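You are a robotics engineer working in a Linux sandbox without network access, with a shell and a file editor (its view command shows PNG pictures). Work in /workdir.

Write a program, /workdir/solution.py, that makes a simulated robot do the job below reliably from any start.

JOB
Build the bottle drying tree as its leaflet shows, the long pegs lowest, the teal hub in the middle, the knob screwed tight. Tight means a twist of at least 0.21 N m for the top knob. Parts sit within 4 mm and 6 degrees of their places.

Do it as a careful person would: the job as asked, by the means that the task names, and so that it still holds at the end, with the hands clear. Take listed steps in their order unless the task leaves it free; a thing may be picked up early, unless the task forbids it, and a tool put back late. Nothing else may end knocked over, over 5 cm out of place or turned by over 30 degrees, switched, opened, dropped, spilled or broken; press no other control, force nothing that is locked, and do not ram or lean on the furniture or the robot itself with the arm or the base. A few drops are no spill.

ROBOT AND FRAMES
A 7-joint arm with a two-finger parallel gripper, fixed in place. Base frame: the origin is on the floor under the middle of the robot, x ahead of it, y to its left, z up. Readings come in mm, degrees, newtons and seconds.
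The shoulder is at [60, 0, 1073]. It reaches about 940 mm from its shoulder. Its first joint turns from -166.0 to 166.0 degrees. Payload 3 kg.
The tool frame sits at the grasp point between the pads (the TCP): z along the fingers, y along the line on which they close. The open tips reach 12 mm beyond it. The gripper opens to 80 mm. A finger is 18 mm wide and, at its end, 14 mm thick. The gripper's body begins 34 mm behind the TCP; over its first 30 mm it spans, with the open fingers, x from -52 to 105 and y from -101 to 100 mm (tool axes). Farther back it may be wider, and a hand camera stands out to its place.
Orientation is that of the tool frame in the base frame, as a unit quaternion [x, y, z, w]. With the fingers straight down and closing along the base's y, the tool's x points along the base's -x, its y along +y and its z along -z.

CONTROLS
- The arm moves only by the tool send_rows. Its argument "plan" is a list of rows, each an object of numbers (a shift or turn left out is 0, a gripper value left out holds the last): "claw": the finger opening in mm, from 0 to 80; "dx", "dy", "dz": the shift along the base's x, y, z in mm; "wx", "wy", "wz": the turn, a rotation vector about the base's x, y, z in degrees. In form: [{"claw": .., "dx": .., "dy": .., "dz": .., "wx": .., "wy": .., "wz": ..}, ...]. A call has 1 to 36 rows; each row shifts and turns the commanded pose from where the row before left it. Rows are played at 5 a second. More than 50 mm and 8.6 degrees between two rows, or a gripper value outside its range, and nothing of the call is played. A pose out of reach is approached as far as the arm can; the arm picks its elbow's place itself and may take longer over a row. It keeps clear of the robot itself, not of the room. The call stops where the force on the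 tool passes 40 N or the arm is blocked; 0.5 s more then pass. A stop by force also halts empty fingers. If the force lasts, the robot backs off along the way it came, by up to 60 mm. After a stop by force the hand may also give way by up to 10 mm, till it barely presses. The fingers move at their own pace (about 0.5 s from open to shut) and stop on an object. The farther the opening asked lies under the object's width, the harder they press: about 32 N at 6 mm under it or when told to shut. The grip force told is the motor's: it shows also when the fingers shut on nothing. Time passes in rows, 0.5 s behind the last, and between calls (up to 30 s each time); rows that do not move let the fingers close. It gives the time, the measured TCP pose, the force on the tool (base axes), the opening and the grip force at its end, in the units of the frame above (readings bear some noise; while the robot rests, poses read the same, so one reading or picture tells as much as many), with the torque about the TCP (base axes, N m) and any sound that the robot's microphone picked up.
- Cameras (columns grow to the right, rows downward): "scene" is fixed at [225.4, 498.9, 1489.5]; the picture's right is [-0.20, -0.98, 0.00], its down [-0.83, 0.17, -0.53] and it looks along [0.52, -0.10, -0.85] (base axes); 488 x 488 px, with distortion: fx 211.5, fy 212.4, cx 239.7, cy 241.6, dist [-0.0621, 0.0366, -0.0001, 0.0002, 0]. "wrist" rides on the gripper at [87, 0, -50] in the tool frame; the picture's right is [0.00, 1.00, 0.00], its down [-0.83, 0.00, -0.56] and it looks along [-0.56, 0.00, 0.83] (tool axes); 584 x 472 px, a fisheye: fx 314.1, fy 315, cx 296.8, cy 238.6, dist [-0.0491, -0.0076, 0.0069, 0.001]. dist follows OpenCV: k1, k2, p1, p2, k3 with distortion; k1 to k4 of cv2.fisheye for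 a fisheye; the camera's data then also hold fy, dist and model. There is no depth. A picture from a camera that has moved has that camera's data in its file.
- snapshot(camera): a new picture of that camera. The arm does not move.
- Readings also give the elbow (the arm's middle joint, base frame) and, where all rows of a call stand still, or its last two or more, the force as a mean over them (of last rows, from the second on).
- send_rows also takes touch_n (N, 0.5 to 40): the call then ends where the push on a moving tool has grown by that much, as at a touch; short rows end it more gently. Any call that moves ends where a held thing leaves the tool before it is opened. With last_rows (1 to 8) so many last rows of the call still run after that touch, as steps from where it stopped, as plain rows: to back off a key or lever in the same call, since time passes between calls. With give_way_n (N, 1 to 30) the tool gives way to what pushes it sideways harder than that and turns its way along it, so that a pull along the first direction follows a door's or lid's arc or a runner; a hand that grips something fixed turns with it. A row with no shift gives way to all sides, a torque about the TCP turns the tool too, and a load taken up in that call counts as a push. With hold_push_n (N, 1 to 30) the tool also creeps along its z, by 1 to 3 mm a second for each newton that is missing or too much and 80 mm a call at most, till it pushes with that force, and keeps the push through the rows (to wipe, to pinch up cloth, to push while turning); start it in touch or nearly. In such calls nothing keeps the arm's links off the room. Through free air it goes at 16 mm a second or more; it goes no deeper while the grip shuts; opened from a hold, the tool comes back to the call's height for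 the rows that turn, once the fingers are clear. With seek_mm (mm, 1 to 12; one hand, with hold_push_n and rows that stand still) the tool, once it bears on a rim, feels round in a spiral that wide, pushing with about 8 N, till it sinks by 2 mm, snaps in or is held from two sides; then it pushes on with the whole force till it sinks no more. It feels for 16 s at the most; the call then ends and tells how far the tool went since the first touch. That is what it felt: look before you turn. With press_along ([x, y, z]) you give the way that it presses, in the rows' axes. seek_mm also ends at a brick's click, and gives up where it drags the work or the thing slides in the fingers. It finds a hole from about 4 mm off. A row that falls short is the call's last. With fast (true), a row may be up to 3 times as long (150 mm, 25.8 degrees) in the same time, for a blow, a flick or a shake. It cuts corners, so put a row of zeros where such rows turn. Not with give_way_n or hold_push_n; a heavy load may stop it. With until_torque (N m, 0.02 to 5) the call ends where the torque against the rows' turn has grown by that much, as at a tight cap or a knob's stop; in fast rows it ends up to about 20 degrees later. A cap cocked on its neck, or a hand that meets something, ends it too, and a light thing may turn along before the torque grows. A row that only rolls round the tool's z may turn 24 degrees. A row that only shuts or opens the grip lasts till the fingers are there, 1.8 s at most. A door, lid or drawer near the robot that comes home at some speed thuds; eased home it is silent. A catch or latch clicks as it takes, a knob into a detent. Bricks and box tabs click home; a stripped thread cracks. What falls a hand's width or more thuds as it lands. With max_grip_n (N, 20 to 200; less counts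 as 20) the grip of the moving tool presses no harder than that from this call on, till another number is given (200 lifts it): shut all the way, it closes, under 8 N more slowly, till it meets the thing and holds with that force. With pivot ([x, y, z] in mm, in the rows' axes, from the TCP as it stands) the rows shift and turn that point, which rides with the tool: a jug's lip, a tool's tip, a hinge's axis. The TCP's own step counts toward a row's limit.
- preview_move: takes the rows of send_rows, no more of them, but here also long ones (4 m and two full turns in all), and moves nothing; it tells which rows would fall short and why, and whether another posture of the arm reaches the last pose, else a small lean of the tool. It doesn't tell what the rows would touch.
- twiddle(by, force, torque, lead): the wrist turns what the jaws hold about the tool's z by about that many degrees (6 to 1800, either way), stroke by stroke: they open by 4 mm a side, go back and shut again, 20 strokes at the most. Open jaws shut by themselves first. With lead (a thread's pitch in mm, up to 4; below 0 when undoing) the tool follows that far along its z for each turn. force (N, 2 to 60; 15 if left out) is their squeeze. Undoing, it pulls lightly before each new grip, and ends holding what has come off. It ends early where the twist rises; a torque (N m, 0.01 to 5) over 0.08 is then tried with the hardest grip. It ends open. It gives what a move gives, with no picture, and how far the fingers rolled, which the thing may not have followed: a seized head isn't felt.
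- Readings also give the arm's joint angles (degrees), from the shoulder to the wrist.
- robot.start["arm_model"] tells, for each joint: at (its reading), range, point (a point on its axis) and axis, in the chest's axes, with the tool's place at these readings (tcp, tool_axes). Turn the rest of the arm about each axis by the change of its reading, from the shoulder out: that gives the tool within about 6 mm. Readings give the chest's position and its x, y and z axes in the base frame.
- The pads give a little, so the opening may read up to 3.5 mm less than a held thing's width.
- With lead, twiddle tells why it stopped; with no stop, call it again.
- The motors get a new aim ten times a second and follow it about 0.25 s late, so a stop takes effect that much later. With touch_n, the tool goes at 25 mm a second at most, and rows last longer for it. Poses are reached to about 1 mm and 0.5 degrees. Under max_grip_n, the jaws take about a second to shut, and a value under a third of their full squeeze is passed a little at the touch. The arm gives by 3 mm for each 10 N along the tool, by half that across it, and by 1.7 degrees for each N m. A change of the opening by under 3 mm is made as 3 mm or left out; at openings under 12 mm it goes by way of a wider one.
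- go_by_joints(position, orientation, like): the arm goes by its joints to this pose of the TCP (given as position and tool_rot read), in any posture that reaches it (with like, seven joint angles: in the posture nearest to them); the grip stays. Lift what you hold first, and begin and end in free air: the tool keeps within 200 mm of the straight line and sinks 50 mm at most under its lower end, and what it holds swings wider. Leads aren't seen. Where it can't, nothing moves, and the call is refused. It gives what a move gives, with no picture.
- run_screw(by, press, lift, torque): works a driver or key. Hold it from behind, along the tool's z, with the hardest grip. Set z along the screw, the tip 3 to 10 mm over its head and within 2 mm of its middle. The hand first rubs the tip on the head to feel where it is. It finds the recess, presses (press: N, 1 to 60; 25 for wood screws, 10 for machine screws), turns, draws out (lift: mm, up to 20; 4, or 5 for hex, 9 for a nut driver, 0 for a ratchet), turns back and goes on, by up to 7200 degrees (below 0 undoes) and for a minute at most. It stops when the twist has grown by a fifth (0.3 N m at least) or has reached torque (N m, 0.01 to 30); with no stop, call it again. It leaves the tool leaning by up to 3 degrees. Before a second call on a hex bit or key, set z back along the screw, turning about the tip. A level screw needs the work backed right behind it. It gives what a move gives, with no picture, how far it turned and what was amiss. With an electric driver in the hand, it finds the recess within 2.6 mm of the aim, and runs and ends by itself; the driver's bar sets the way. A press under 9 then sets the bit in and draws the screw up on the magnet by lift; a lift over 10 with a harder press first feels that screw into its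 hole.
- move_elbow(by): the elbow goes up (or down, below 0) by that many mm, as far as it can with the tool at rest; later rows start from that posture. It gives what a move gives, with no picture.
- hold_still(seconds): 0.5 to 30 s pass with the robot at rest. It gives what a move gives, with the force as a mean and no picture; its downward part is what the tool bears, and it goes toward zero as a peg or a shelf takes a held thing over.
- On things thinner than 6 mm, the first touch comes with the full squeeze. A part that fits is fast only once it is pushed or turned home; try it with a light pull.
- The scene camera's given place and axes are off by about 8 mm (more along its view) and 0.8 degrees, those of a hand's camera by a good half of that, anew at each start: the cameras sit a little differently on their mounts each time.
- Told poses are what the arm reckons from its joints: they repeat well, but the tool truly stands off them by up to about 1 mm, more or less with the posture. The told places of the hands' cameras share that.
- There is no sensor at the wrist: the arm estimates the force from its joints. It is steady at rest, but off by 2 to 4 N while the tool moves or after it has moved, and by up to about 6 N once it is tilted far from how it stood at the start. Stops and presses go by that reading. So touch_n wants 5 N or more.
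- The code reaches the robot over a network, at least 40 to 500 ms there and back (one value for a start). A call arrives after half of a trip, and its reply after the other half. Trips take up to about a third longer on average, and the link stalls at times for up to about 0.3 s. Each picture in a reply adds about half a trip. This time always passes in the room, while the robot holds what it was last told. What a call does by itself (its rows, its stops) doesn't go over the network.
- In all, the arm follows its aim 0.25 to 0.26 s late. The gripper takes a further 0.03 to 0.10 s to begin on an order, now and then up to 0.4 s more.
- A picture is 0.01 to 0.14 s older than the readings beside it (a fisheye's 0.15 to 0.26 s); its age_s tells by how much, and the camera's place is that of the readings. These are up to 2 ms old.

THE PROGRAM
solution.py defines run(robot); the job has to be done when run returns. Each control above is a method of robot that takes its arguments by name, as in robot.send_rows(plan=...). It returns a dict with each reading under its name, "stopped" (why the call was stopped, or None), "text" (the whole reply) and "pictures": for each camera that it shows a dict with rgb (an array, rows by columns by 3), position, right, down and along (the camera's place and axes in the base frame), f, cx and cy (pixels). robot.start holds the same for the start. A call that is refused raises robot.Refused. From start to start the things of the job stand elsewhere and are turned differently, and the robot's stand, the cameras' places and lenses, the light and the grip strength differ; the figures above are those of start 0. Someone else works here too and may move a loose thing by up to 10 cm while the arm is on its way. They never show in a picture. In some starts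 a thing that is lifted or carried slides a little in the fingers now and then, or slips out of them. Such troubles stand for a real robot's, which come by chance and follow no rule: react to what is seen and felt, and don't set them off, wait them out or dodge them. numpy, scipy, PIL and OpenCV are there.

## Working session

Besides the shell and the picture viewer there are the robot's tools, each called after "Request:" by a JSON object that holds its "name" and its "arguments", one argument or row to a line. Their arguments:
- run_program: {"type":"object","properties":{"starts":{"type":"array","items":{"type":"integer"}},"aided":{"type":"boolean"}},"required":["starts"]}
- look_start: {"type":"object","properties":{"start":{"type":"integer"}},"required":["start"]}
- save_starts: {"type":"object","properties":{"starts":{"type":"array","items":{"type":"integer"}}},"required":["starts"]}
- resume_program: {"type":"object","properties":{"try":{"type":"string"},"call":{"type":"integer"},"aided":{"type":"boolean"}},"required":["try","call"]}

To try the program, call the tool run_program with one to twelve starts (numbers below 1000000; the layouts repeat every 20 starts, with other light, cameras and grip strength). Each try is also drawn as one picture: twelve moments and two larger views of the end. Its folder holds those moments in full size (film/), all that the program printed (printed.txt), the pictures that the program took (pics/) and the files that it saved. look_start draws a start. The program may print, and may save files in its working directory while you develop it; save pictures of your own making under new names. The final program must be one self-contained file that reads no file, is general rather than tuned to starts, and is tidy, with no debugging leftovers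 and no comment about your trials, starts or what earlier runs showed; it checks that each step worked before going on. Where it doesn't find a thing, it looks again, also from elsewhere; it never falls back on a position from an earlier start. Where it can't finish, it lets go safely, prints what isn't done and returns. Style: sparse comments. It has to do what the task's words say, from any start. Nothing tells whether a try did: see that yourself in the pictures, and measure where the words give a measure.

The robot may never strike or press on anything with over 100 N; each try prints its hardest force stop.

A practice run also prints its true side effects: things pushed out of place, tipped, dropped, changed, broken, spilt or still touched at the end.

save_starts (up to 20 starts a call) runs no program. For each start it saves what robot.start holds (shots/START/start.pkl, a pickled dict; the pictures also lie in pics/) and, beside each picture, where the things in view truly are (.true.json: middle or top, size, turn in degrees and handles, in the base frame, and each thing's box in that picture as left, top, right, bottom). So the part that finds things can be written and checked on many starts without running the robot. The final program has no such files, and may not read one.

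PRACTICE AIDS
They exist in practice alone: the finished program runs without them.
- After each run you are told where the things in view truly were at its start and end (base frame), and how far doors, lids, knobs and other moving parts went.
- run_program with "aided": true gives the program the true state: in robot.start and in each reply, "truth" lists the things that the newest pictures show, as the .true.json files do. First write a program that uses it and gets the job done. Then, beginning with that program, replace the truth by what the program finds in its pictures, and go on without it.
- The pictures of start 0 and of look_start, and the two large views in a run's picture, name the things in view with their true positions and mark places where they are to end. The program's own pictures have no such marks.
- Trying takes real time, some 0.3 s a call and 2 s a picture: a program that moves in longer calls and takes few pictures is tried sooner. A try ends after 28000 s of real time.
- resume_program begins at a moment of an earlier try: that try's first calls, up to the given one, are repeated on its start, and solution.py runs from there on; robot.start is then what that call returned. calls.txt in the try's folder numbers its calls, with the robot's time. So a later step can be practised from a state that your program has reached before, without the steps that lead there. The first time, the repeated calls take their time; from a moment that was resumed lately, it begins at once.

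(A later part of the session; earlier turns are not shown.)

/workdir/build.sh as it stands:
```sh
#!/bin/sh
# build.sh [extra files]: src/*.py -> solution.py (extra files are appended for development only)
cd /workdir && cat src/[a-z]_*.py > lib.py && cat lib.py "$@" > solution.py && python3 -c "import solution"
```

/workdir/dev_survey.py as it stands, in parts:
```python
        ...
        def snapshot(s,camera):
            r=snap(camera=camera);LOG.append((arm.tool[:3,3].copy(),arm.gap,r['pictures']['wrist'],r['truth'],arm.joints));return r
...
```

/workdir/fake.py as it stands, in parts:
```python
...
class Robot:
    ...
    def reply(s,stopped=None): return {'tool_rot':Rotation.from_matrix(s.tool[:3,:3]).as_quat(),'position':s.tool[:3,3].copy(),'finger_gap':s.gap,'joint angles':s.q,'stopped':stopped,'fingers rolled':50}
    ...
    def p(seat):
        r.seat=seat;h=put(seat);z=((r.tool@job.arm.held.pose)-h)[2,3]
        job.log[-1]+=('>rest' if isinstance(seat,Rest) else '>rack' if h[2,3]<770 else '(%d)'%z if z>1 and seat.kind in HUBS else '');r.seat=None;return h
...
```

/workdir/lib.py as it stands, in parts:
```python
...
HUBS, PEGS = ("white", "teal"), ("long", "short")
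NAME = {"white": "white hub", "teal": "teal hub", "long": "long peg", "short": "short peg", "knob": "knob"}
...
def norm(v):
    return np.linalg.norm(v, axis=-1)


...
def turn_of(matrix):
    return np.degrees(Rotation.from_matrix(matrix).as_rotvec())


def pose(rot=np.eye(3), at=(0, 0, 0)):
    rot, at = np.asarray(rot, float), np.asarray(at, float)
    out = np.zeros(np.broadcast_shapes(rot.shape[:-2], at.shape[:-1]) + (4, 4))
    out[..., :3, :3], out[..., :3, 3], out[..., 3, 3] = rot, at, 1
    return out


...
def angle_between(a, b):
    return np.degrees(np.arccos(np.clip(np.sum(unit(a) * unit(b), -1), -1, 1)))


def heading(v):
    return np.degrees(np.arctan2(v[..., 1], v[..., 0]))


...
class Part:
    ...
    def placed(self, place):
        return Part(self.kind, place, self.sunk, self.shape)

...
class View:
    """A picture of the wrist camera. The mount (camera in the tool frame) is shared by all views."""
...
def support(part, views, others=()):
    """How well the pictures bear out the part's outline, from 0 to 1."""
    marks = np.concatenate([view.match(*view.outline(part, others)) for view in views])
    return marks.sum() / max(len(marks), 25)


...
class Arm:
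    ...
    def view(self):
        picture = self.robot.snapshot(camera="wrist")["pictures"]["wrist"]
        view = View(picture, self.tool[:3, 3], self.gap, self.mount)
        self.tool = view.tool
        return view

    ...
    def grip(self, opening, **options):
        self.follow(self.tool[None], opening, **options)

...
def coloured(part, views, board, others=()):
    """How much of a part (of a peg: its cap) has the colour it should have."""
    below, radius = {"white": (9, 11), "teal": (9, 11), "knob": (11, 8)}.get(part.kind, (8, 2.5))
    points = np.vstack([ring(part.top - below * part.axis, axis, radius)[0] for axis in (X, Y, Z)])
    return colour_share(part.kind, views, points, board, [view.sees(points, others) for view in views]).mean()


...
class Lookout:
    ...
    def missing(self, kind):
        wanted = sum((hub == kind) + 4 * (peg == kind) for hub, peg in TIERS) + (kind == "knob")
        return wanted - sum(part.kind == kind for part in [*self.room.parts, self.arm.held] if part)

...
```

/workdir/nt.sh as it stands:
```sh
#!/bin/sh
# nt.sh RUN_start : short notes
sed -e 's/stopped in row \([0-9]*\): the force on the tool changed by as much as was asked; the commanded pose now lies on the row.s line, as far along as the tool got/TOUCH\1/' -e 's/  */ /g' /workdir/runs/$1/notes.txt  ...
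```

```bash
cd /workdir && cat > dev_log.py <<'EOF'


# ---- development only
import pickle,time,sys,traceback
np.set_printoptions(suppress=True,precision=1,linewidth=200)
_T0=time.time();_VIEWS=[];_JOB=[];_TRUTH=[None]
def note(*a):
    with open('notes.txt','a') as f:
        print('%4.0f %4.0f v%d'%(time.time()-_T0,_JOB[0].arm.reply['time_s'],len(_VIEWS)-1),*[('%.2f'%x if isinstance(x,float) else x) for x in a],file=f)
def _logged_view(self):
    t=self.tool[:3,3].copy();r=self.robot.snapshot(camera='wrist');v=View(r['pictures']['wrist'],t,self.gap,self.mount);self.tool=v.tool
    j=_JOB[0];p=dict(r['pictures']['wrist']);_TRUTH[0]=r.get('truth')
    _VIEWS.append(1);pickle.dump(dict(pic=p,tcp=t,gap=self.gap,mount=self.mount.copy(),held=self.held and (self.held.kind,self.held.pose),board=j.lookout.board,back=j.room.back,
        parts=[(q.kind,q.pose,q.sunk) for q in j.room.parts],truth=r.get('truth')),open('views.pkl','ab'))
    return v
Arm.view=_logged_view
def _wrap(owner,name,after=None,before=None):
    old=owner[name] if isinstance(owner,dict) else getattr(owner,name)
    def new(*a,**k):
        if before: before(*a,**k)
        r=old(*a,**k)
        if after: after(r,*a,**k)
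        return r
    if isinstance(owner,dict): owner[name]=new
    else: setattr(owner,name,new)
def _read(self,reply):
    if _JOB:
        extra=[l for l in reply.get('text','').split('\n') if 'sound' in l or 'heard' in l];s=str(reply.get('stopped'))
        s='TOUCH' if 'as much as was asked' in s else s[:120];seat=getattr(_JOB[0],'_seat',None);h=''
        if seat and self.held:
            t=pose(Rotation.from_quat(reply['tool_rot']).as_matrix(),reply['position']);h='h=%.1f'%(((t@self.held.pose)[:3,3]-seat.places[0,:3,3])@seat.axis)
        if reply.get('stopped') or extra or 'fingers rolled' in reply: note('   !',s,h,extra or '',np.array(reply['ft_force']),np.array(reply['position']),reply['finger_gap'],reply.get('fingers rolled',''),'q3 %.0f'%reply['joint angles'][2])
_wrap(Arm,'read',before=_read)
_wrap(Job,'__init__',lambda r,s,robot:_JOB.append(s))
def _true(p):
    T=[t for t in _TRUTH[0] or [] if norm(np.array(t['centre'])-p.middle)<14 and t['name']!='drip dish']
    return 'true d%s yaw %.0f'%(np.array(T[0]['centre'])-p.middle,(T[0]['yaw']-heading(_JOB[0].room.dish.pose[:3,0])+45)%90-45) if T else ''
def _yaw(p): return '%.1f'%turn_of(p.pose[:3,:3]@_JOB[0].room.dish.pose[:3,:3].T)[2] if p.kind in HUBS and p.fallen else ''
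_G=globals()
_wrap(_G,'find_in_hand',lambda f,held,view,board:note('  hand',held.kind,*(('NONE',) if f is None else (f.at-held.at,f.top-held.top,'%.2f'%support(f.placed(view.tool@f.pose),[view]),_JOB[0].arm.gap,_true(f.placed(view.tool@f.pose))))))
_wrap(_G,'refit',lambda s,p,views,others:note('  refit',p.kind,len(views),s.middle-p.middle,'%.1f'%angle_between(s.axis,p.axis),_yaw(s),'s%.2f c%.2f'%(support(s,views,others),coloured(s,views,_JOB[0].lookout.board,others)),_true(s)))
_wrap(_G,'find_fallen',lambda p,kind,mark,*a:note('fallen',kind,mark,p and (p.middle,int(p.tilt),_true(p))))
_wrap(_G,'calibrate',lambda r,*a:note('calibrated',r[0].at,heading(r[0].pose[:3,0]),r[1]))
_wrap(Lookout,'drift',lambda r,s,v:note('  drift',r))
_wrap(Lookout,'search',lambda r,s,*a:note('searched',{k:s.missing(k) for k in NAME if s.missing(k)}),lambda s,*a:note('search'))
_wrap(Job,'take',before=lambda s,part,place,grip:note('take',part.kind,part.at,'tilt %.0f pitch %.0f'%(part.tilt,np.degrees(np.arctan2(-(grip[:3,:3].T@Z)[0],-(grip[:3,:3].T@Z)[2])))))
def _put(s,seat): s._seat=seat;note('put',type(seat).__name__,seat.places[0,:3,3]-s.room.dish.at)
def _put_done(r,s,seat): s._seat=None;note('  in at %.1f'%(((s.arm.tool@s.arm.held.pose)[:3,3]-r[:3,3])@seat.axis))
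_wrap(Job,'put',_put_done,_put)
_wrap(Job,'empty_hand',before=lambda s:note('TROUBLE',repr(sys.exc_info()[1])))
_wrap(Job,'square_hub',before=lambda s,l:abs(float(_yaw(s.room.hubs[l])))>1.2 and note('  square',_yaw(s.room.hubs[l])))
_wrap(Job,'tighten',lambda r,s:note('tightened',r))
_wrap(Job,'inspect',before=lambda s:note('inspect'))
EOF
export OMP_NUM_THREADS=1; (timeout 570 python3 fake.py 6 11 15 10 12 13 > a.txt 2>&1 &) ; timeout 570 python3 fake.py 14 16 17 18 19 0 > b.txt 2>&1; sleep 5; cat a.txt b.txt | cut -c1-320; ./build.sh dev_log.py
```

```text
6 r729 c63 |w-57(51) [t d322 43/6] [w d176 40/27] [k d164 None] |k0>rest c76 48 -32 12 -20 |t-57(38) 36 36 -10 0 |w-20(3) -42 -20 -20 -20 |k0 rows 1912 t73
11 r715 c60 |w-57(51) [t d190 41/8] [w d176 32/19] [k d160 None] |k-20>rest c63 -42 -32 -10 -10 |t0(57) -32 36 -20 0 |w0(3) -42 -32 -10 -10 |k0 rows 1948 t73
15 r720 c70 |w-57(51) [t d257 42/2] [w d175 29/16] [k d179 24/18] c61 48 -32 12 -20 |t-20(54) 36 36 -10 0 |w-20(3) -42 -20 -20 -20 |k0 rows 1825 t72
10 r665 c73 |w-57(57) [t d192 52/18] [w d176 36/22] [k d176 None] |k0>rest -42 -32 -10 -10 |t0(57) 24 -20 0 -20 |w0(3) 36 -32 0 -10 |k0 rows 1820 t75
12 r665 c62 |w-57(51) [t d236 40/7] [w d176 32/19] [k d157 None] |k0>rest -42 -42 -10 -10 |t-57(39) -20 12 -10 -10 |w0(3) -42 -32 -10 -10 |k0 rows 1803 t75
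13 r622 c66 |w-57(51) [t d299 67/34] [w d176 33/20] [k d132 None] |k0>rest -42 -42 -10 -10 c68 |t0(57) -20 -20 -10 -10 |w0(3) -32 -32 -10 -10 |k0 rows 1816 t73
14 r566 c67 |w-57(51) [t d202 43/5] [w d176 33/20] [k d175 None] |k0>rest -32 -42 -10 -10 |t-20(54) -20 -10 -10 -10 |w0(3) -32 -20 -10 -20 |k0 rows 1848 t80
16 r665 c65 |w-57(50) [t d246 42/3] [w d176 32/19] [k d171 15/10] -42 -42 -10 -10 |t-20(54) -20 12 -10 -10 |w0(3) -42 -32 -10 -10 |k0 rows 1722 t76
17 r663 c64 |w-57(51) [t d162 40/2] [w d176 33/20] [k d158 None] |k0>rest -42 -42 -10 -10 |t-20(54) -20 24 -10 -10 |w0(3) -42 -32 -10 -10 |k0 rows 1789 t77
18 r671 c61 |w-57(50) [t d395 38/5] [w d176 32/19] [k d170 None] |k0>rest -42 -42 -10 -10 |t0(57) -20 12 -20 -10 |w0(3) -42 -32 -10 -10 |k0 rows 1826 t76
19 r515 c70 |w-57(51) [t d249 49/7] [w d175 35/22] [k d150 None] c93 |k-20>rest -32 24 -10 -10 |t-38(51) -10 -10 -10 -10 |w-20(3) -42 -20 -20 -20 |k0 rows 1818 t77
0 r713 c66 |w-57(51) [t d171 39/6] [w d176 35/22] [k d155 None] |k0>rest c60 -42 -32 0 -10 |t-57(39) 36 36 -20 0 |w0(3) -42 -32 -10 -10 |k0 rows 1902 t68
```

Request:
{"name": "run_program", "arguments": {
  "starts": [60,61,62,63,64,65,66,67,68,69,70,71],
  "aided": true
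}}

```text
start 60: the program ran to its end; ended at 862 s after 308 calls; force stops 0; side effects: none; picture: runs/018_start60/film.png
truly, at the start (base frame, mm): long peg middle [293.0, 675.0, 824.0], turned -45.0 degrees; long peg middle [325.0, 643.0, 824.0], turned -45.0 degrees; long peg middle [325.0, 707.0, 824.0], turned -45.0 degrees; long peg middle [357.0, 675.0, 824.0], turned -45.0 degrees; peg hub middle [453.0, 643.0, 788.0], turned -45.0 degrees; short peg middle [654.0, 244.0, 807.0], turned -45.0 degrees; short peg middle [686.0, 212.0, 807.0], turned -45.0 degrees; short peg middle [686.0, 276.0, 807.0], turned -45.0 degrees; short peg middle [718.0, 244.0, 807.0], turned -45.0 degrees; peg hub middle [413.0, 423.0, 788.0], turned -26.0 degrees; short peg middle [718.0, 308.0, 807.0], turned -45.0 degrees; short peg middle [750.0, 276.0, 807.0], turned -45.0 degrees; short peg middle [750.0, 339.0, 807.0], turned -45.0 degrees; short peg middle [781.0, 308.0, 807.0], turned -45.0 degrees; peg hub middle [350.0, 527.0, 788.0], turned -45.0 degrees; top knob middle [687.0, 412.0, 773.0], turned -54.0 degrees
truly, at the end (base frame, mm): long peg middle [607.0, 551.0, 845.0], turned 5.0 degrees; long peg middle [518.0, 550.0, 845.0], turned 3.0 degrees; long peg middle [518.0, 461.0, 845.0], turned -141.0 degrees; long peg middle [607.0, 462.0, 845.0], turned -98.0 degrees; peg hub middle [562.0, 506.0, 810.0], turned -45.0 degrees; short peg middle [615.0, 506.0, 883.0], turned -99.0 degrees; short peg middle [562.0, 559.0, 883.0], turned -104.0 degrees; short peg middle [563.0, 453.0, 883.0], turned -104.0 degrees; short peg middle [510.0, 506.0, 883.0], turned 95.0 degrees; peg hub middle [562.0, 506.0, 862.0], turned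 -45.0 degrees; short peg middle [526.0, 467.0, 935.0], turned 61.0 degrees; short peg middle [598.0, 544.0, 935.0], turned -72.0 degrees; short peg middle [524.0, 542.0, 935.0], turned -2.0 degrees; short peg middle [601.0, 470.0, 935.0], turned -57.0 degrees; peg hub middle [562.0, 506.0, 914.0], turned -43.0 degrees; top knob middle [562.0, 506.0, 951.0], turned -53.0 degrees
The drying tree is built and its knob is tight.

start 61: the program ran to its end; ended at 932 s after 296 calls; force stops 0; side effects: none; picture: runs/018_start61/film.png
truly, at the start (base frame, mm): long peg middle [152.0, 746.0, 824.0], turned -45.0 degrees; long peg middle [184.0, 714.0, 824.0], turned -45.0 degrees; long peg middle [184.0, 778.0, 824.0], turned -45.0 degrees; long peg middle [216.0, 746.0, 824.0], turned -45.0 degrees; peg hub middle [311.0, 714.0, 788.0], turned -45.0 degrees; short peg middle [513.0, 315.0, 807.0], turned -45.0 degrees; short peg middle [544.0, 283.0, 807.0], turned -45.0 degrees; short peg middle [544.0, 346.0, 807.0], turned -45.0 degrees; short peg middle [576.0, 315.0, 807.0], turned -45.0 degrees; peg hub middle [446.0, 349.0, 788.0], turned -60.0 degrees; short peg middle [576.0, 378.0, 807.0], turned -45.0 degrees; short peg middle [608.0, 346.0, 807.0], turned -45.0 degrees; short peg middle [608.0, 410.0, 807.0], turned -45.0 degrees; short peg middle [640.0, 378.0, 807.0], turned -45.0 degrees; peg hub middle [209.0, 598.0, 788.0], turned -45.0 degrees; top knob middle [544.0, 515.0, 773.0], turned 165.0 degrees
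truly, at the end (base frame, mm): long peg middle [465.0, 622.0, 845.0], turned -36.0 degrees; long peg middle [376.0, 532.0, 845.0], turned -94.0 degrees; long peg middle [466.0, 533.0, 845.0], turned -125.0 degrees; long peg middle [376.0, 621.0, 845.0], turned -41.0 degrees; peg hub middle [420.0, 576.0, 914.0], turned -44.0 degrees; short peg middle [384.0, 538.0, 935.0], turned -53.0 degrees; short peg middle [458.0, 539.0, 935.0], turned -58.0 degrees; short peg middle [457.0, 614.0, 935.0], turned 108.0 degrees; short peg middle [382.0, 613.0, 935.0], turned 74.0 degrees; peg hub middle [421.0, 576.0, 862.0], turned -47.0 degrees; short peg middle [419.0, 524.0, 883.0], turned -95.0 degrees; short peg middle [368.0, 578.0, 883.0], turned 38.0 degrees; short peg middle [423.0, 629.0, 883.0], turned 74.0 degrees; short peg middle [473.0, 574.0, 883.0], turned 97.0 degrees; peg hub middle [420.0, 577.0, 810.0], turned -45.0 degrees; top knob middle [420.0, 576.0, 951.0], turned -148.0 degrees
The drying tree is built and its knob is tight.

start 62: the program ran to its end; ended at 902 s after 299 calls; force stops 0; side effects: none; picture: runs/018_start62/film.png
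truly, at the start (base frame, mm): long peg middle [152.0, 675.0, 824.0], turned -45.0 degrees; long peg middle [184.0, 644.0, 824.0], turned -45.0 degrees; long peg middle [184.0, 707.0, 824.0], turned -45.0 degrees; long peg middle [215.0, 675.0, 824.0], turned -45.0 degrees; peg hub middle [311.0, 644.0, 788.0], turned -45.0 degrees; short peg middle [513.0, 244.0, 807.0], turned -45.0 degrees; short peg middle [544.0, 212.0, 807.0], turned -45.0 degrees; short peg middle [544.0, 276.0, 807.0], turned -45.0 degrees; short peg middle [576.0, 244.0, 807.0], turned -45.0 degrees; peg hub middle [322.0, 359.0, 788.0], turned -140.0 degrees; short peg middle [576.0, 308.0, 807.0], turned -45.0 degrees; short peg middle [608.0, 276.0, 807.0], turned -45.0 degrees; short peg middle [608.0, 340.0, 807.0], turned -45.0 degrees; short peg middle [640.0, 308.0, 807.0], turned -45.0 degrees; peg hub middle [208.0, 527.0, 788.0], turned -45.0 degrees; top knob middle [528.0, 441.0, 773.0], turned 37.0 degrees
truly, at the end (base frame, mm): long peg middle [466.0, 550.0, 845.0], turned -36.0 degrees; long peg middle [375.0, 461.0, 845.0], turned -73.0 degrees; long peg middle [465.0, 460.0, 845.0], turned -126.0 degrees; long peg middle [376.0, 550.0, 845.0], turned -46.0 degrees; peg hub middle [421.0, 506.0, 914.0], turned -43.0 degrees; short peg middle [384.0, 467.0, 935.0], turned -52.0 degrees; short peg middle [459.0, 470.0, 935.0], turned -44.0 degrees; short peg middle [457.0, 544.0, 935.0], turned 87.0 degrees; short peg middle [382.0, 542.0, 935.0], turned 19.0 degrees; peg hub middle [420.0, 506.0, 862.0], turned -136.0 degrees; short peg middle [473.0, 505.0, 883.0], turned 51.0 degrees; short peg middle [368.0, 507.0, 883.0], turned 51.0 degrees; short peg middle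 [421.0, 559.0, 883.0], turned 103.0 degrees; short peg middle [420.0, 453.0, 883.0], turned -104.0 degrees; peg hub middle [420.0, 505.0, 810.0], turned -45.0 degrees; top knob middle [420.0, 506.0, 951.0], turned -62.0 degrees
The drying tree is built and its knob is tight.

start 63: the program ran to its end; ended at 797 s after 281 calls; force stops 0; side effects: none; picture: runs/018_start63/film.png
truly, at the start (base frame, mm): long peg middle [187.0, 569.0, 824.0], turned -45.0 degrees; long peg middle [219.0, 537.0, 824.0], turned -45.0 degrees; long peg middle [219.0, 601.0, 824.0], turned -45.0 degrees; long peg middle [251.0, 569.0, 824.0], turned -45.0 degrees; peg hub middle [346.0, 537.0, 788.0], turned -45.0 degrees; short peg middle [548.0, 138.0, 807.0], turned -45.0 degrees; short peg middle [580.0, 106.0, 807.0], turned -45.0 degrees; short peg middle [580.0, 170.0, 807.0], turned -45.0 degrees; short peg middle [612.0, 138.0, 807.0], turned -45.0 degrees; peg hub middle [306.0, 333.0, 788.0], turned -138.0 degrees; short peg middle [612.0, 202.0, 807.0], turned -45.0 degrees; short peg middle [643.0, 170.0, 807.0], turned -45.0 degrees; short peg middle [643.0, 233.0, 807.0], turned -45.0 degrees; short peg middle [675.0, 202.0, 807.0], turned -45.0 degrees; peg hub middle [244.0, 421.0, 788.0], turned -45.0 degrees; top knob middle [576.0, 293.0, 773.0], turned -45.0 degrees
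truly, at the end (base frame, mm): long peg middle [412.0, 355.0, 845.0], turned -137.0 degrees; long peg middle [412.0, 445.0, 845.0], turned -31.0 degrees; long peg middle [501.0, 444.0, 845.0], turned -3.0 degrees; long peg middle [501.0, 355.0, 845.0], turned -126.0 degrees; peg hub middle [456.0, 400.0, 914.0], turned -43.0 degrees; short peg middle [494.0, 364.0, 935.0], turned -50.0 degrees; short peg middle [418.0, 436.0, 935.0], turned 38.0 degrees; short peg middle [420.0, 361.0, 935.0], turned -52.0 degrees; short peg middle [492.0, 438.0, 935.0], turned 128.0 degrees; peg hub middle [456.0, 400.0, 862.0], turned -134.0 degrees; short peg middle [455.0, 452.0, 883.0], turned -2.0 degrees; short peg middle [509.0, 401.0, 883.0], turned 63.0 degrees; short peg middle [457.0, 347.0, 883.0], turned -75.0 degrees; short peg middle [403.0, 399.0, 883.0], turned 94.0 degrees; peg hub middle [457.0, 400.0, 810.0], turned -135.0 degrees; top knob middle [456.0, 400.0, 951.0], turned -55.0 degrees
The drying tree is built and its knob is tight.

start 64: the program ran to its end; ended at 916 s after 281 calls; force stops 0; side effects: none; picture: runs/018_start64/film.png
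truly, at the start (base frame, mm): long peg middle [223.0, 605.0, 824.0], turned -45.0 degrees; long peg middle [255.0, 573.0, 824.0], turned -45.0 degrees; long peg middle [255.0, 636.0, 824.0], turned -45.0 degrees; long peg middle [286.0, 605.0, 824.0], turned -45.0 degrees; peg hub middle [382.0, 573.0, 788.0], turned -45.0 degrees; short peg middle [583.0, 173.0, 807.0], turned -45.0 degrees; short peg middle [615.0, 141.0, 807.0], turned -45.0 degrees; short peg middle [615.0, 205.0, 807.0], turned -45.0 degrees; short peg middle [647.0, 173.0, 807.0], turned -45.0 degrees; peg hub middle [577.0, 83.0, 788.0], turned -133.0 degrees; short peg middle [647.0, 237.0, 807.0], turned -45.0 degrees; short peg middle [679.0, 205.0, 807.0], turned -45.0 degrees; short peg middle [679.0, 269.0, 807.0], turned -45.0 degrees; short peg middle [711.0, 237.0, 807.0], turned -45.0 degrees; peg hub middle [279.0, 456.0, 788.0], turned -45.0 degrees; top knob middle [648.0, 362.0, 773.0], turned 63.0 degrees
truly, at the end (base frame, mm): long peg middle [447.0, 480.0, 845.0], turned -31.0 degrees; long peg middle [446.0, 390.0, 845.0], turned -54.0 degrees; long peg middle [536.0, 389.0, 845.0], turned -108.0 degrees; long peg middle [537.0, 479.0, 845.0], turned -150.0 degrees; peg hub middle [491.0, 435.0, 914.0], turned -45.0 degrees; short peg middle [528.0, 398.0, 935.0], turned -44.0 degrees; short peg middle [454.0, 473.0, 935.0], turned 36.0 degrees; short peg middle [454.0, 398.0, 935.0], turned -54.0 degrees; short peg middle [529.0, 472.0, 935.0], turned 85.0 degrees; peg hub middle [492.0, 435.0, 862.0], turned -43.0 degrees; short peg middle [490.0, 487.0, 883.0], turned 89.0 degrees; short peg middle [493.0, 382.0, 883.0], turned -102.0 degrees; short peg middle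 [439.0, 433.0, 883.0], turned 2.0 degrees; short peg middle [544.0, 436.0, 883.0], turned 101.0 degrees; peg hub middle [492.0, 435.0, 810.0], turned -46.0 degrees; top knob middle [491.0, 435.0, 951.0], turned 68.0 degrees
The drying tree is built and its knob is tight.

start 65: the program ran to its end; ended at 830 s after 296 calls; force stops 0; side effects: none; picture: runs/018_start65/film.png
truly, at the start (base frame, mm): long peg middle [81.0, 675.0, 824.0], turned -45.0 degrees; long peg middle [113.0, 644.0, 824.0], turned -45.0 degrees; long peg middle [113.0, 707.0, 824.0], turned -45.0 degrees; long peg middle [145.0, 675.0, 824.0], turned -45.0 degrees; peg hub middle [240.0, 644.0, 788.0], turned -45.0 degrees; short peg middle [442.0, 244.0, 807.0], turned -45.0 degrees; short peg middle [474.0, 212.0, 807.0], turned -45.0 degrees; short peg middle [474.0, 276.0, 807.0], turned -45.0 degrees; short peg middle [505.0, 244.0, 807.0], turned -45.0 degrees; peg hub middle [278.0, 345.0, 788.0], turned -130.0 degrees; short peg middle [505.0, 308.0, 807.0], turned -45.0 degrees; short peg middle [537.0, 276.0, 807.0], turned -45.0 degrees; short peg middle [537.0, 340.0, 807.0], turned -45.0 degrees; short peg middle [569.0, 308.0, 807.0], turned -45.0 degrees; peg hub middle [138.0, 527.0, 788.0], turned -45.0 degrees; top knob middle [470.0, 400.0, 773.0], turned -45.0 degrees
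truly, at the end (base frame, mm): long peg middle [306.0, 551.0, 845.0], turned -53.0 degrees; long peg middle [396.0, 550.0, 845.0], turned -122.0 degrees; long peg middle [394.0, 460.0, 845.0], turned -127.0 degrees; long peg middle [305.0, 462.0, 845.0], turned 41.0 degrees; peg hub middle [350.0, 506.0, 914.0], turned -45.0 degrees; short peg middle [312.0, 469.0, 935.0], turned -54.0 degrees; short peg middle [387.0, 468.0, 935.0], turned -59.0 degrees; short peg middle [387.0, 543.0, 935.0], turned 59.0 degrees; short peg middle [312.0, 543.0, 935.0], turned 17.0 degrees; peg hub middle [350.0, 506.0, 862.0], turned -138.0 degrees; short peg middle [402.0, 503.0, 883.0], turned 1.0 degrees; short peg middle [297.0, 508.0, 883.0], turned 59.0 degrees; short peg middle [352.0, 558.0, 883.0], turned 101.0 degrees; short peg middle [347.0, 453.0, 883.0], turned -107.0 degrees; peg hub middle [350.0, 506.0, 810.0], turned -46.0 degrees; top knob middle [350.0, 506.0, 951.0], turned -55.0 degrees
The drying tree is built and its knob is tight.

start 66: the program ran to its end; ended at 858 s after 299 calls; force stops 0; side effects: none; picture: runs/018_start66/film.png
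truly, at the start (base frame, mm): long peg middle [187.0, 781.0, 824.0], turned -45.0 degrees; long peg middle [219.0, 750.0, 824.0], turned -45.0 degrees; long peg middle [219.0, 813.0, 824.0], turned -45.0 degrees; long peg middle [251.0, 781.0, 824.0], turned -45.0 degrees; peg hub middle [346.0, 750.0, 788.0], turned -45.0 degrees; short peg middle [548.0, 350.0, 807.0], turned -45.0 degrees; short peg middle [580.0, 318.0, 807.0], turned -45.0 degrees; short peg middle [580.0, 382.0, 807.0], turned -45.0 degrees; short peg middle [612.0, 350.0, 807.0], turned -45.0 degrees; peg hub middle [483.0, 291.0, 788.0], turned -133.0 degrees; short peg middle [611.0, 414.0, 807.0], turned -45.0 degrees; short peg middle [643.0, 382.0, 807.0], turned -45.0 degrees; short peg middle [643.0, 446.0, 807.0], turned -45.0 degrees; short peg middle [675.0, 414.0, 807.0], turned -45.0 degrees; peg hub middle [244.0, 633.0, 788.0], turned -45.0 degrees; top knob middle [606.0, 547.0, 773.0], turned 48.0 degrees
truly, at the end (base frame, mm): long peg middle [412.0, 566.0, 845.0], turned -147.0 degrees; long peg middle [499.0, 658.0, 845.0], turned -93.0 degrees; long peg middle [502.0, 569.0, 845.0], turned -142.0 degrees; long peg middle [409.0, 655.0, 845.0], turned -57.0 degrees; peg hub middle [456.0, 612.0, 914.0], turned -44.0 degrees; short peg middle [493.0, 575.0, 935.0], turned -4.0 degrees; short peg middle [456.0, 664.0, 883.0], turned -77.0 degrees; short peg middle [418.0, 649.0, 935.0], turned 73.0 degrees; short peg middle [509.0, 611.0, 883.0], turned -63.0 degrees; peg hub middle [456.0, 612.0, 862.0], turned 44.0 degrees; short peg middle [419.0, 575.0, 935.0], turned -36.0 degrees; short peg middle [493.0, 650.0, 935.0], turned -94.0 degrees; short peg middle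 [455.0, 560.0, 883.0], turned -90.0 degrees; short peg middle [403.0, 613.0, 883.0], turned 50.0 degrees; peg hub middle [456.0, 612.0, 810.0], turned -43.0 degrees; top knob middle [456.0, 612.0, 951.0], turned 51.0 degrees
The drying tree is built and its knob is tight.

start 67: the program ran to its end; ended at 835 s after 295 calls; force stops 0; side effects: none; picture: runs/018_start67/film.png
truly, at the start (base frame, mm): long peg middle [81.0, 605.0, 824.0], turned -45.0 degrees; long peg middle [113.0, 573.0, 824.0], turned -45.0 degrees; long peg middle [113.0, 636.0, 824.0], turned -45.0 degrees; long peg middle [145.0, 605.0, 824.0], turned -45.0 degrees; peg hub middle [261.0, 585.0, 788.0], turned 58.0 degrees; short peg middle [442.0, 173.0, 807.0], turned -45.0 degrees; short peg middle [474.0, 141.0, 807.0], turned -45.0 degrees; short peg middle [474.0, 205.0, 807.0], turned -45.0 degrees; short peg middle [506.0, 173.0, 807.0], turned -45.0 degrees; peg hub middle [287.0, 231.0, 788.0], turned 54.0 degrees; short peg middle [506.0, 237.0, 807.0], turned -45.0 degrees; short peg middle [537.0, 205.0, 807.0], turned -45.0 degrees; short peg middle [537.0, 269.0, 807.0], turned -45.0 degrees; short peg middle [569.0, 237.0, 807.0], turned -45.0 degrees; peg hub middle [138.0, 456.0, 788.0], turned -45.0 degrees; top knob middle [470.0, 329.0, 773.0], turned -45.0 degrees
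truly, at the end (base frame, mm): long peg middle [393.0, 388.0, 845.0], turned -146.0 degrees; long peg middle [307.0, 481.0, 845.0], turned -46.0 degrees; long peg middle [397.0, 477.0, 845.0], turned 161.0 degrees; long peg middle [303.0, 392.0, 845.0], turned 29.0 degrees; peg hub middle [350.0, 435.0, 914.0], turned 48.0 degrees; short peg middle [389.0, 399.0, 935.0], turned -56.0 degrees; short peg middle [310.0, 470.0, 935.0], turned -1.0 degrees; short peg middle [315.0, 395.0, 935.0], turned -51.0 degrees; short peg middle [385.0, 474.0, 935.0], turned 129.0 degrees; peg hub middle [349.0, 435.0, 862.0], turned 46.0 degrees; short peg middle [297.0, 434.0, 883.0], turned -88.0 degrees; short peg middle [402.0, 435.0, 883.0], turned -39.0 degrees; short peg middle [350.0, 382.0, 883.0], turned -100.0 degrees; short peg middle [349.0, 487.0, 883.0], turned 29.0 degrees; peg hub middle [350.0, 435.0, 810.0], turned -47.0 degrees; top knob middle [350.0, 435.0, 951.0], turned -115.0 degrees
The drying tree is built and its knob is tight.

start 68: the program ran to its end; ended at 687 s after 273 calls; force stops 0; side effects: none; picture: runs/018_start68/film.png
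truly, at the start (base frame, mm): long peg middle [258.0, 640.0, 824.0], turned -45.0 degrees; long peg middle [290.0, 608.0, 824.0], turned -45.0 degrees; long peg middle [290.0, 672.0, 824.0], turned -45.0 degrees; long peg middle [322.0, 640.0, 824.0], turned -45.0 degrees; peg hub middle [444.0, 624.0, 788.0], turned -59.0 degrees; short peg middle [619.0, 209.0, 807.0], turned -45.0 degrees; short peg middle [651.0, 177.0, 807.0], turned -45.0 degrees; short peg middle [651.0, 240.0, 807.0], turned -45.0 degrees; short peg middle [682.0, 209.0, 807.0], turned -45.0 degrees; peg hub middle [618.0, 341.0, 788.0], turned -86.0 degrees; short peg middle [682.0, 272.0, 807.0], turned -45.0 degrees; short peg middle [714.0, 240.0, 807.0], turned -45.0 degrees; short peg middle [714.0, 304.0, 807.0], turned -45.0 degrees; short peg middle [746.0, 272.0, 807.0], turned -45.0 degrees; peg hub middle [315.0, 491.0, 788.0], turned -45.0 degrees; top knob middle [676.0, 397.0, 773.0], turned 126.0 degrees
truly, at the end (base frame, mm): long peg middle [572.0, 515.0, 845.0], turned -36.0 degrees; long peg middle [482.0, 515.0, 845.0], turned -30.0 degrees; long peg middle [482.0, 425.0, 845.0], turned -72.0 degrees; long peg middle [572.0, 425.0, 845.0], turned -107.0 degrees; peg hub middle [527.0, 470.0, 914.0], turned -136.0 degrees; short peg middle [565.0, 507.0, 935.0], turned 30.0 degrees; short peg middle [524.0, 523.0, 883.0], turned -73.0 degrees; short peg middle [621.0, 345.0, 768.0], turned 31.0 degrees; short peg middle [490.0, 434.0, 935.0], turned 48.0 degrees; peg hub middle [527.0, 470.0, 862.0], turned -132.0 degrees; short peg middle [530.0, 418.0, 883.0], turned -88.0 degrees; short peg middle [490.0, 508.0, 935.0], turned 17.0 degrees; short peg middle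 [579.0, 473.0, 883.0], turned 65.0 degrees; short peg middle [474.0, 467.0, 883.0], turned 44.0 degrees; peg hub middle [527.0, 470.0, 810.0], turned -45.0 degrees; top knob middle [557.0, 302.0, 773.0], turned 160.0 degrees
Stopped: there is no way to take a short peg to its place. Not done: 1 of the short pegs of tier 3, screwing the knob tight.

start 69: the program ran to its end; ended at 817 s after 281 calls; force stops 0; side effects: none; picture: runs/018_start69/film.png
truly, at the start (base frame, mm): long peg middle [152.0, 605.0, 824.0], turned -45.0 degrees; long peg middle [184.0, 573.0, 824.0], turned -45.0 degrees; long peg middle [184.0, 636.0, 824.0], turned -45.0 degrees; long peg middle [216.0, 605.0, 824.0], turned -45.0 degrees; peg hub middle [311.0, 573.0, 788.0], turned -45.0 degrees; short peg middle [513.0, 173.0, 807.0], turned -45.0 degrees; short peg middle [544.0, 141.0, 807.0], turned -45.0 degrees; short peg middle [544.0, 205.0, 807.0], turned -45.0 degrees; short peg middle [576.0, 173.0, 807.0], turned -45.0 degrees; peg hub middle [459.0, 235.0, 788.0], turned -115.0 degrees; short peg middle [576.0, 237.0, 807.0], turned -45.0 degrees; short peg middle [608.0, 205.0, 807.0], turned -45.0 degrees; short peg middle [608.0, 269.0, 807.0], turned -45.0 degrees; short peg middle [640.0, 237.0, 807.0], turned -45.0 degrees; peg hub middle [209.0, 456.0, 788.0], turned -45.0 degrees; top knob middle [541.0, 329.0, 773.0], turned -45.0 degrees
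truly, at the end (base frame, mm): long peg middle [377.0, 390.0, 845.0], turned -135.0 degrees; long peg middle [376.0, 479.0, 845.0], turned -29.0 degrees; long peg middle [466.0, 480.0, 845.0], turned -17.0 degrees; long peg middle [466.0, 390.0, 845.0], turned -126.0 degrees; peg hub middle [420.0, 435.0, 914.0], turned -44.0 degrees; short peg middle [458.0, 398.0, 935.0], turned -45.0 degrees; short peg middle [383.0, 472.0, 935.0], turned -30.0 degrees; short peg middle [384.0, 397.0, 935.0], turned -43.0 degrees; short peg middle [457.0, 473.0, 935.0], turned 127.0 degrees; peg hub middle [420.0, 435.0, 862.0], turned -135.0 degrees; short peg middle [420.0, 487.0, 883.0], turned 92.0 degrees; short peg middle [473.0, 435.0, 883.0], turned 62.0 degrees; short peg middle [368.0, 435.0, 883.0], turned 40.0 degrees; short peg middle [421.0, 382.0, 883.0], turned -98.0 degrees; peg hub middle [421.0, 435.0, 810.0], turned -45.0 degrees; top knob middle [421.0, 435.0, 951.0], turned -55.0 degrees
The drying tree is built and its knob is tight.

start 70: the program ran to its end; ended at 1209 s after 423 calls; force stops 0; side effects: none; picture: runs/018_start70/film.png
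truly, at the start (base frame, mm): long peg middle [293.0, 605.0, 824.0], turned -45.0 degrees; long peg middle [325.0, 573.0, 824.0], turned -45.0 degrees; long peg middle [325.0, 636.0, 824.0], turned -45.0 degrees; long peg middle [357.0, 605.0, 824.0], turned -45.0 degrees; peg hub middle [453.0, 573.0, 788.0], turned -45.0 degrees; short peg middle [654.0, 173.0, 807.0], turned -45.0 degrees; short peg middle [686.0, 141.0, 807.0], turned -45.0 degrees; peg hub middle [463.0, 271.0, 788.0], turned -12.0 degrees; short peg middle [718.0, 237.0, 807.0], turned -45.0 degrees; short peg middle [750.0, 269.0, 807.0], turned -45.0 degrees; short peg middle [781.0, 237.0, 807.0], turned -45.0 degrees; peg hub middle [350.0, 456.0, 788.0], turned -45.0 degrees; top knob middle [713.0, 345.0, 773.0], turned 10.0 degrees; drip dish middle [562.0, 435.0, 857.0], turned -45.0 degrees; drying tree parts board middle [527.0, 400.0, 770.0], turned -45.0 degrees; drying tree leaflet middle [686.0, 616.0, 883.0], turned -45.0 degrees
truly, at the end (base frame, mm): long peg middle [608.0, 479.0, 845.0], turned -37.0 degrees; long peg middle [518.0, 480.0, 845.0], turned -32.0 degrees; long peg middle [516.0, 391.0, 845.0], turned -150.0 degrees; long peg middle [605.0, 389.0, 845.0], turned -128.0 degrees; peg hub middle [562.0, 435.0, 914.0], turned -45.0 degrees; short peg middle [509.0, 436.0, 883.0], turned 81.0 degrees; short peg middle [614.0, 435.0, 883.0], turned -99.0 degrees; short peg middle [599.0, 473.0, 935.0], turned -73.0 degrees; short peg middle [561.0, 383.0, 883.0], turned -9.0 degrees; peg hub middle [562.0, 435.0, 862.0], turned 45.0 degrees; short peg middle [524.0, 398.0, 935.0], turned -89.0 degrees; short peg middle [599.0, 398.0, 935.0], turned -59.0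 degrees; short peg middle [562.0, 488.0, 883.0], turned 104.0 degrees; short peg middle [525.0, 473.0, 935.0], turned 17.0 degrees; peg hub middle [562.0, 435.0, 810.0], turned -46.0 degrees; top knob middle [562.0, 435.0, 951.0], turned 15.0 degrees
Stopped: pegs keep coming out. Not done: 1 of the short pegs of tier 3.

start 71: the program ran to its end; ended at 845 s after 269 calls; force stops 0; side effects: none; picture: runs/018_start71/film.png
truly, at the start (base frame, mm): long peg middle [329.0, 640.0, 824.0], turned -45.0 degrees; long peg middle [361.0, 608.0, 824.0], turned -45.0 degrees; long peg middle [361.0, 672.0, 824.0], turned -45.0 degrees; long peg middle [392.0, 640.0, 824.0], turned -45.0 degrees; peg hub middle [488.0, 608.0, 788.0], turned -45.0 degrees; short peg middle [689.0, 209.0, 807.0], turned -45.0 degrees; short peg middle [721.0, 177.0, 807.0], turned -45.0 degrees; short peg middle [721.0, 240.0, 807.0], turned -45.0 degrees; short peg middle [753.0, 209.0, 807.0], turned -45.0 degrees; peg hub middle [684.0, 302.0, 788.0], turned -51.0 degrees; short peg middle [753.0, 272.0, 807.0], turned -45.0 degrees; short peg middle [785.0, 240.0, 807.0], turned -45.0 degrees; short peg middle [785.0, 304.0, 807.0], turned -45.0 degrees; short peg middle [817.0, 272.0, 807.0], turned -45.0 degrees; peg hub middle [354.0, 445.0, 788.0], turned 99.0 degrees; top knob middle [741.0, 400.0, 773.0], turned 27.0 degrees
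truly, at the end (base frame, mm): long peg middle [643.0, 514.0, 845.0], turned -5.0 degrees; long peg middle [554.0, 515.0, 845.0], turned -47.0 degrees; long peg middle [553.0, 426.0, 845.0], turned -121.0 degrees; long peg middle [642.0, 425.0, 845.0], turned -133.0 degrees; peg hub middle [598.0, 470.0, 914.0], turned -45.0 degrees; short peg middle [650.0, 471.0, 883.0], turned -99.0 degrees; short peg middle [597.0, 523.0, 883.0], turned -76.0 degrees; short peg middle [598.0, 418.0, 883.0], turned -104.0 degrees; short peg middle [545.0, 470.0, 883.0], turned 90.0 degrees; peg hub middle [598.0, 470.0, 862.0], turned -45.0 degrees; short peg middle [560.0, 433.0, 935.0], turned 40.0 degrees; short peg middle [635.0, 508.0, 935.0], turned -73.0 degrees; short peg middle [560.0, 508.0, 935.0], turned -5.0 degrees; short peg middle [635.0, 433.0, 935.0], turned -33.0 degrees; peg hub middle [598.0, 470.0, 810.0], turned 44.0 degrees; top knob middle [597.0, 470.0, 951.0], turned 121.0 degrees
The drying tree is built and its knob is tight.
```

```bash
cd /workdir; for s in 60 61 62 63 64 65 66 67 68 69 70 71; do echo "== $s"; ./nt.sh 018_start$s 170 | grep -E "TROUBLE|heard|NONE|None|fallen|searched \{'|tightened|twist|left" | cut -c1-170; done
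```

```text
== 60
 63 55 v12 TROUBLE Trouble('the white hub was no longer where it had been')
 134 115 v23 ! None ['heard: thud'] [-1. 1.2 1.3] [563.1 505.7 930.9] 65.90 q3 24
1399 689 v92 ! None [ 1.1 1.2 -1.3] [562.6 505.6 958.7] 47.20 1150.00 q3 -8
1584 759 v93 ! None [-0.5 0.6 -1.6] [562.7 505.5 954.5] 47.20 960.00 q3 -4
1637 825 v94 ! the twist at the wrist rose to the torque asked for [0. 0.7 0.2] [562.1 505.3 954.3] 48.20 42.00 q3 9
1691 850 v95 tightened True
== 61
1421 741 v84 ! None [ 0.6 -1.5 -0.1] [420.4 576.1 957.7] 47.60 1040.00 q3 0
1598 809 v85 ! None [-1.2 -3.5 -0.2] [420.2 576. 953.1] 47.20 960.00 q3 3
1679 876 v86 ! the twist at the wrist rose to the torque asked for [ 1.5 -4.1 -0.9] [420.3 575.8 953.1] 48.00 145.00 q3 30
1731 913 v87 tightened True
== 62
1456 721 v85 ! None [-2.4 2.4 -0.2] [420.4 506. 958.4] 47.00 1040.00 q3 6
1626 786 v86 ! None [-0.2 0.4 1.9] [420.3 506.3 955.6] 47.20 960.00 q3 8
1695 850 v87 ! the twist at the wrist rose to the torque asked for [-0.8 2.3 1. ] [420.5 506.4 954.1] 48.00 140.00 q3 28
1721 882 v88 tightened True
== 63
1296 608 v78 ! None [0.9 1.1 0.1] [456.8 399.8 959.4] 47.20 1040.00 q3 11
1443 672 v79 ! None [1.5 0.1 0.3] [456.4 400. 955.3] 48.20 950.00 q3 12
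1512 735 v80 ! the twist at the wrist rose to the torque asked for [1.1 0.7 1.3] [456.9 400.4 954.8] 48.40 156.00 q3 24
1558 770 v81 tightened True
== 64
1356 727 v79 ! None [-0.6 -1.4 -0.6] [491.7 434.5 958.8] 48.20 1050.00 q3 3
1532 795 v80 ! None [ 0.6 -1.4 1.7] [491.4 434.9 953.8] 47.30 950.00 q3 6
1609 862 v81 ! the twist at the wrist rose to the torque asked for [-0.8 -2.1 0. ] [491.7 434.7 953.6] 48.20 157.00 q3 22
1659 898 v82 tightened True
== 65
1155 610 v76 TROUBLE Trouble('the knob was no longer where it had been')
1380 648 v85 ! None [-1.8 2.5 -1.7] [349.8 505.9 959. ] 47.10 1040.00 q3 13
1534 714 v86 ! None [-2.2 1.3 1. ] [349.4 506.3 954.6] 48.60 950.00 q3 15
1614 778 v87 ! the twist at the wrist rose to the torque asked for [-2.2 1. -1.9] [349.6 505. 954.2] 48.30 177.00 q3 26
1658 814 v88 tightened True
== 66
1441 672 v83 ! None [ 0.5 -0.5 -0.4] [455.5 612.1 960.2] 47.70 1040.00 q3 -4
1607 741 v84 ! None [ 0.8 -0.2 -1.5] [455.5 612.2 955.2] 48.60 990.00 q3 -0
1692 807 v85 ! the twist at the wrist rose to the torque asked for [-0.6 -1.7 1.3] [455.5 611.9 954.8] 47.10 118.00 q3 33
1725 841 v86 tightened True
== 67
1340 642 v83 ! None [0.6 0.4 0.9] [349.8 435.1 958.6] 47.20 940.00 q3 19
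1494 708 v84 ! None [0. 0.4 0.4] [350. 434.6 953.9] 48.40 950.00 q3 22
1605 772 v85 ! the twist at the wrist rose to the torque asked for [ 0.2 -0.4 0.6] [350.2 434.2 953.3] 47.20 258.00 q3 34
1631 815 v86 tightened True
== 68
 912 524 v63 ! stopped in row 12: the held thing left the tool; the commanded pose is now the measured one h=18.3 ['heard: thud'] [ 0. -0.4 -0.6] [ 645.2 339.7 1010.7] 0.
 912 528 v63 TROUBLE Trouble('the short peg slipped out of the fingers')
 964 568 v72 fallen short [600.2 375.7 771. ] (array([621.3, 345. , 767.5]), 90, 'true d[-0.3 0. 0.5] yaw -15')
1204 686 v85 TROUBLE Trouble('there is no way to take a short peg to its place')
1206 686 v85 TROUBLE Trouble('there is no way to take a short peg to its place')
1207 686 v85 TROUBLE Trouble('there is no way to take a short peg to its place')
== 69
1319 626 v80 ! None [ 1.1 -0.7 -0.2] [421.6 434.1 959.7] 48.00 950.00 q3 12
1486 690 v81 ! None [ 0.8 -1.3 0.1] [421.5 434. 955.4] 47.20 960.00 q3 14
1590 756 v82 ! the twist at the wrist rose to the torque asked for [-0.1 -0.8 0.6] [421.6 433.9 955.1] 48.00 244.00 q3 30
1627 799 v83 tightened True
== 70
 850 496 v57 TROUBLE Trouble('the white hub was no longer where it had been')
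1463 731 v89 ! None [-1.2 1.3 1.8] [562. 434.9 959.1] 47.20 1050.00 q3 -2
1630 798 v90 ! None [0.7 0.9 0.2] [561.9 435.2 954. ] 48.20 960.00 q3 -1
1710 864 v91 ! the twist at the wrist rose to the torque asked for [-0.2 0.9 1.1] [562. 434.9 955.2] 48.80 147.00 q3 22
1737 898 v92 tightened True
1802 967 v106 fallen short [505.4 378.6 963. ] (array([524.6, 399. , 934.5]), 38, 'true d[ 0.4 -1. 0.5] yaw -28')
1998 1104 v130 fallen short [521.9 381.6 882. ] None
2017 1121 v133 fallen short [505.4 378.6 963. ] (array([524.4, 398.7, 935. ]), 38, 'true d[-0.4 -0.7 -0. ] yaw -28')
== 71
1322 661 v77 ! None [-0.4 -2.1 1. ] [596.4 471.7 958.6] 48.10 970.00 q3 -10
1506 727 v78 ! None [-1.3 -1.7 2.1] [596.6 471.4 954.6] 47.20 970.00 q3 -6
1603 793 v79 ! the twist at the wrist rose to the torque asked for [ 0. -1.8 0.3] [596.7 471.6 953.7] 46.40 193.00 q3 7
1657 831 v80 tightened True
```

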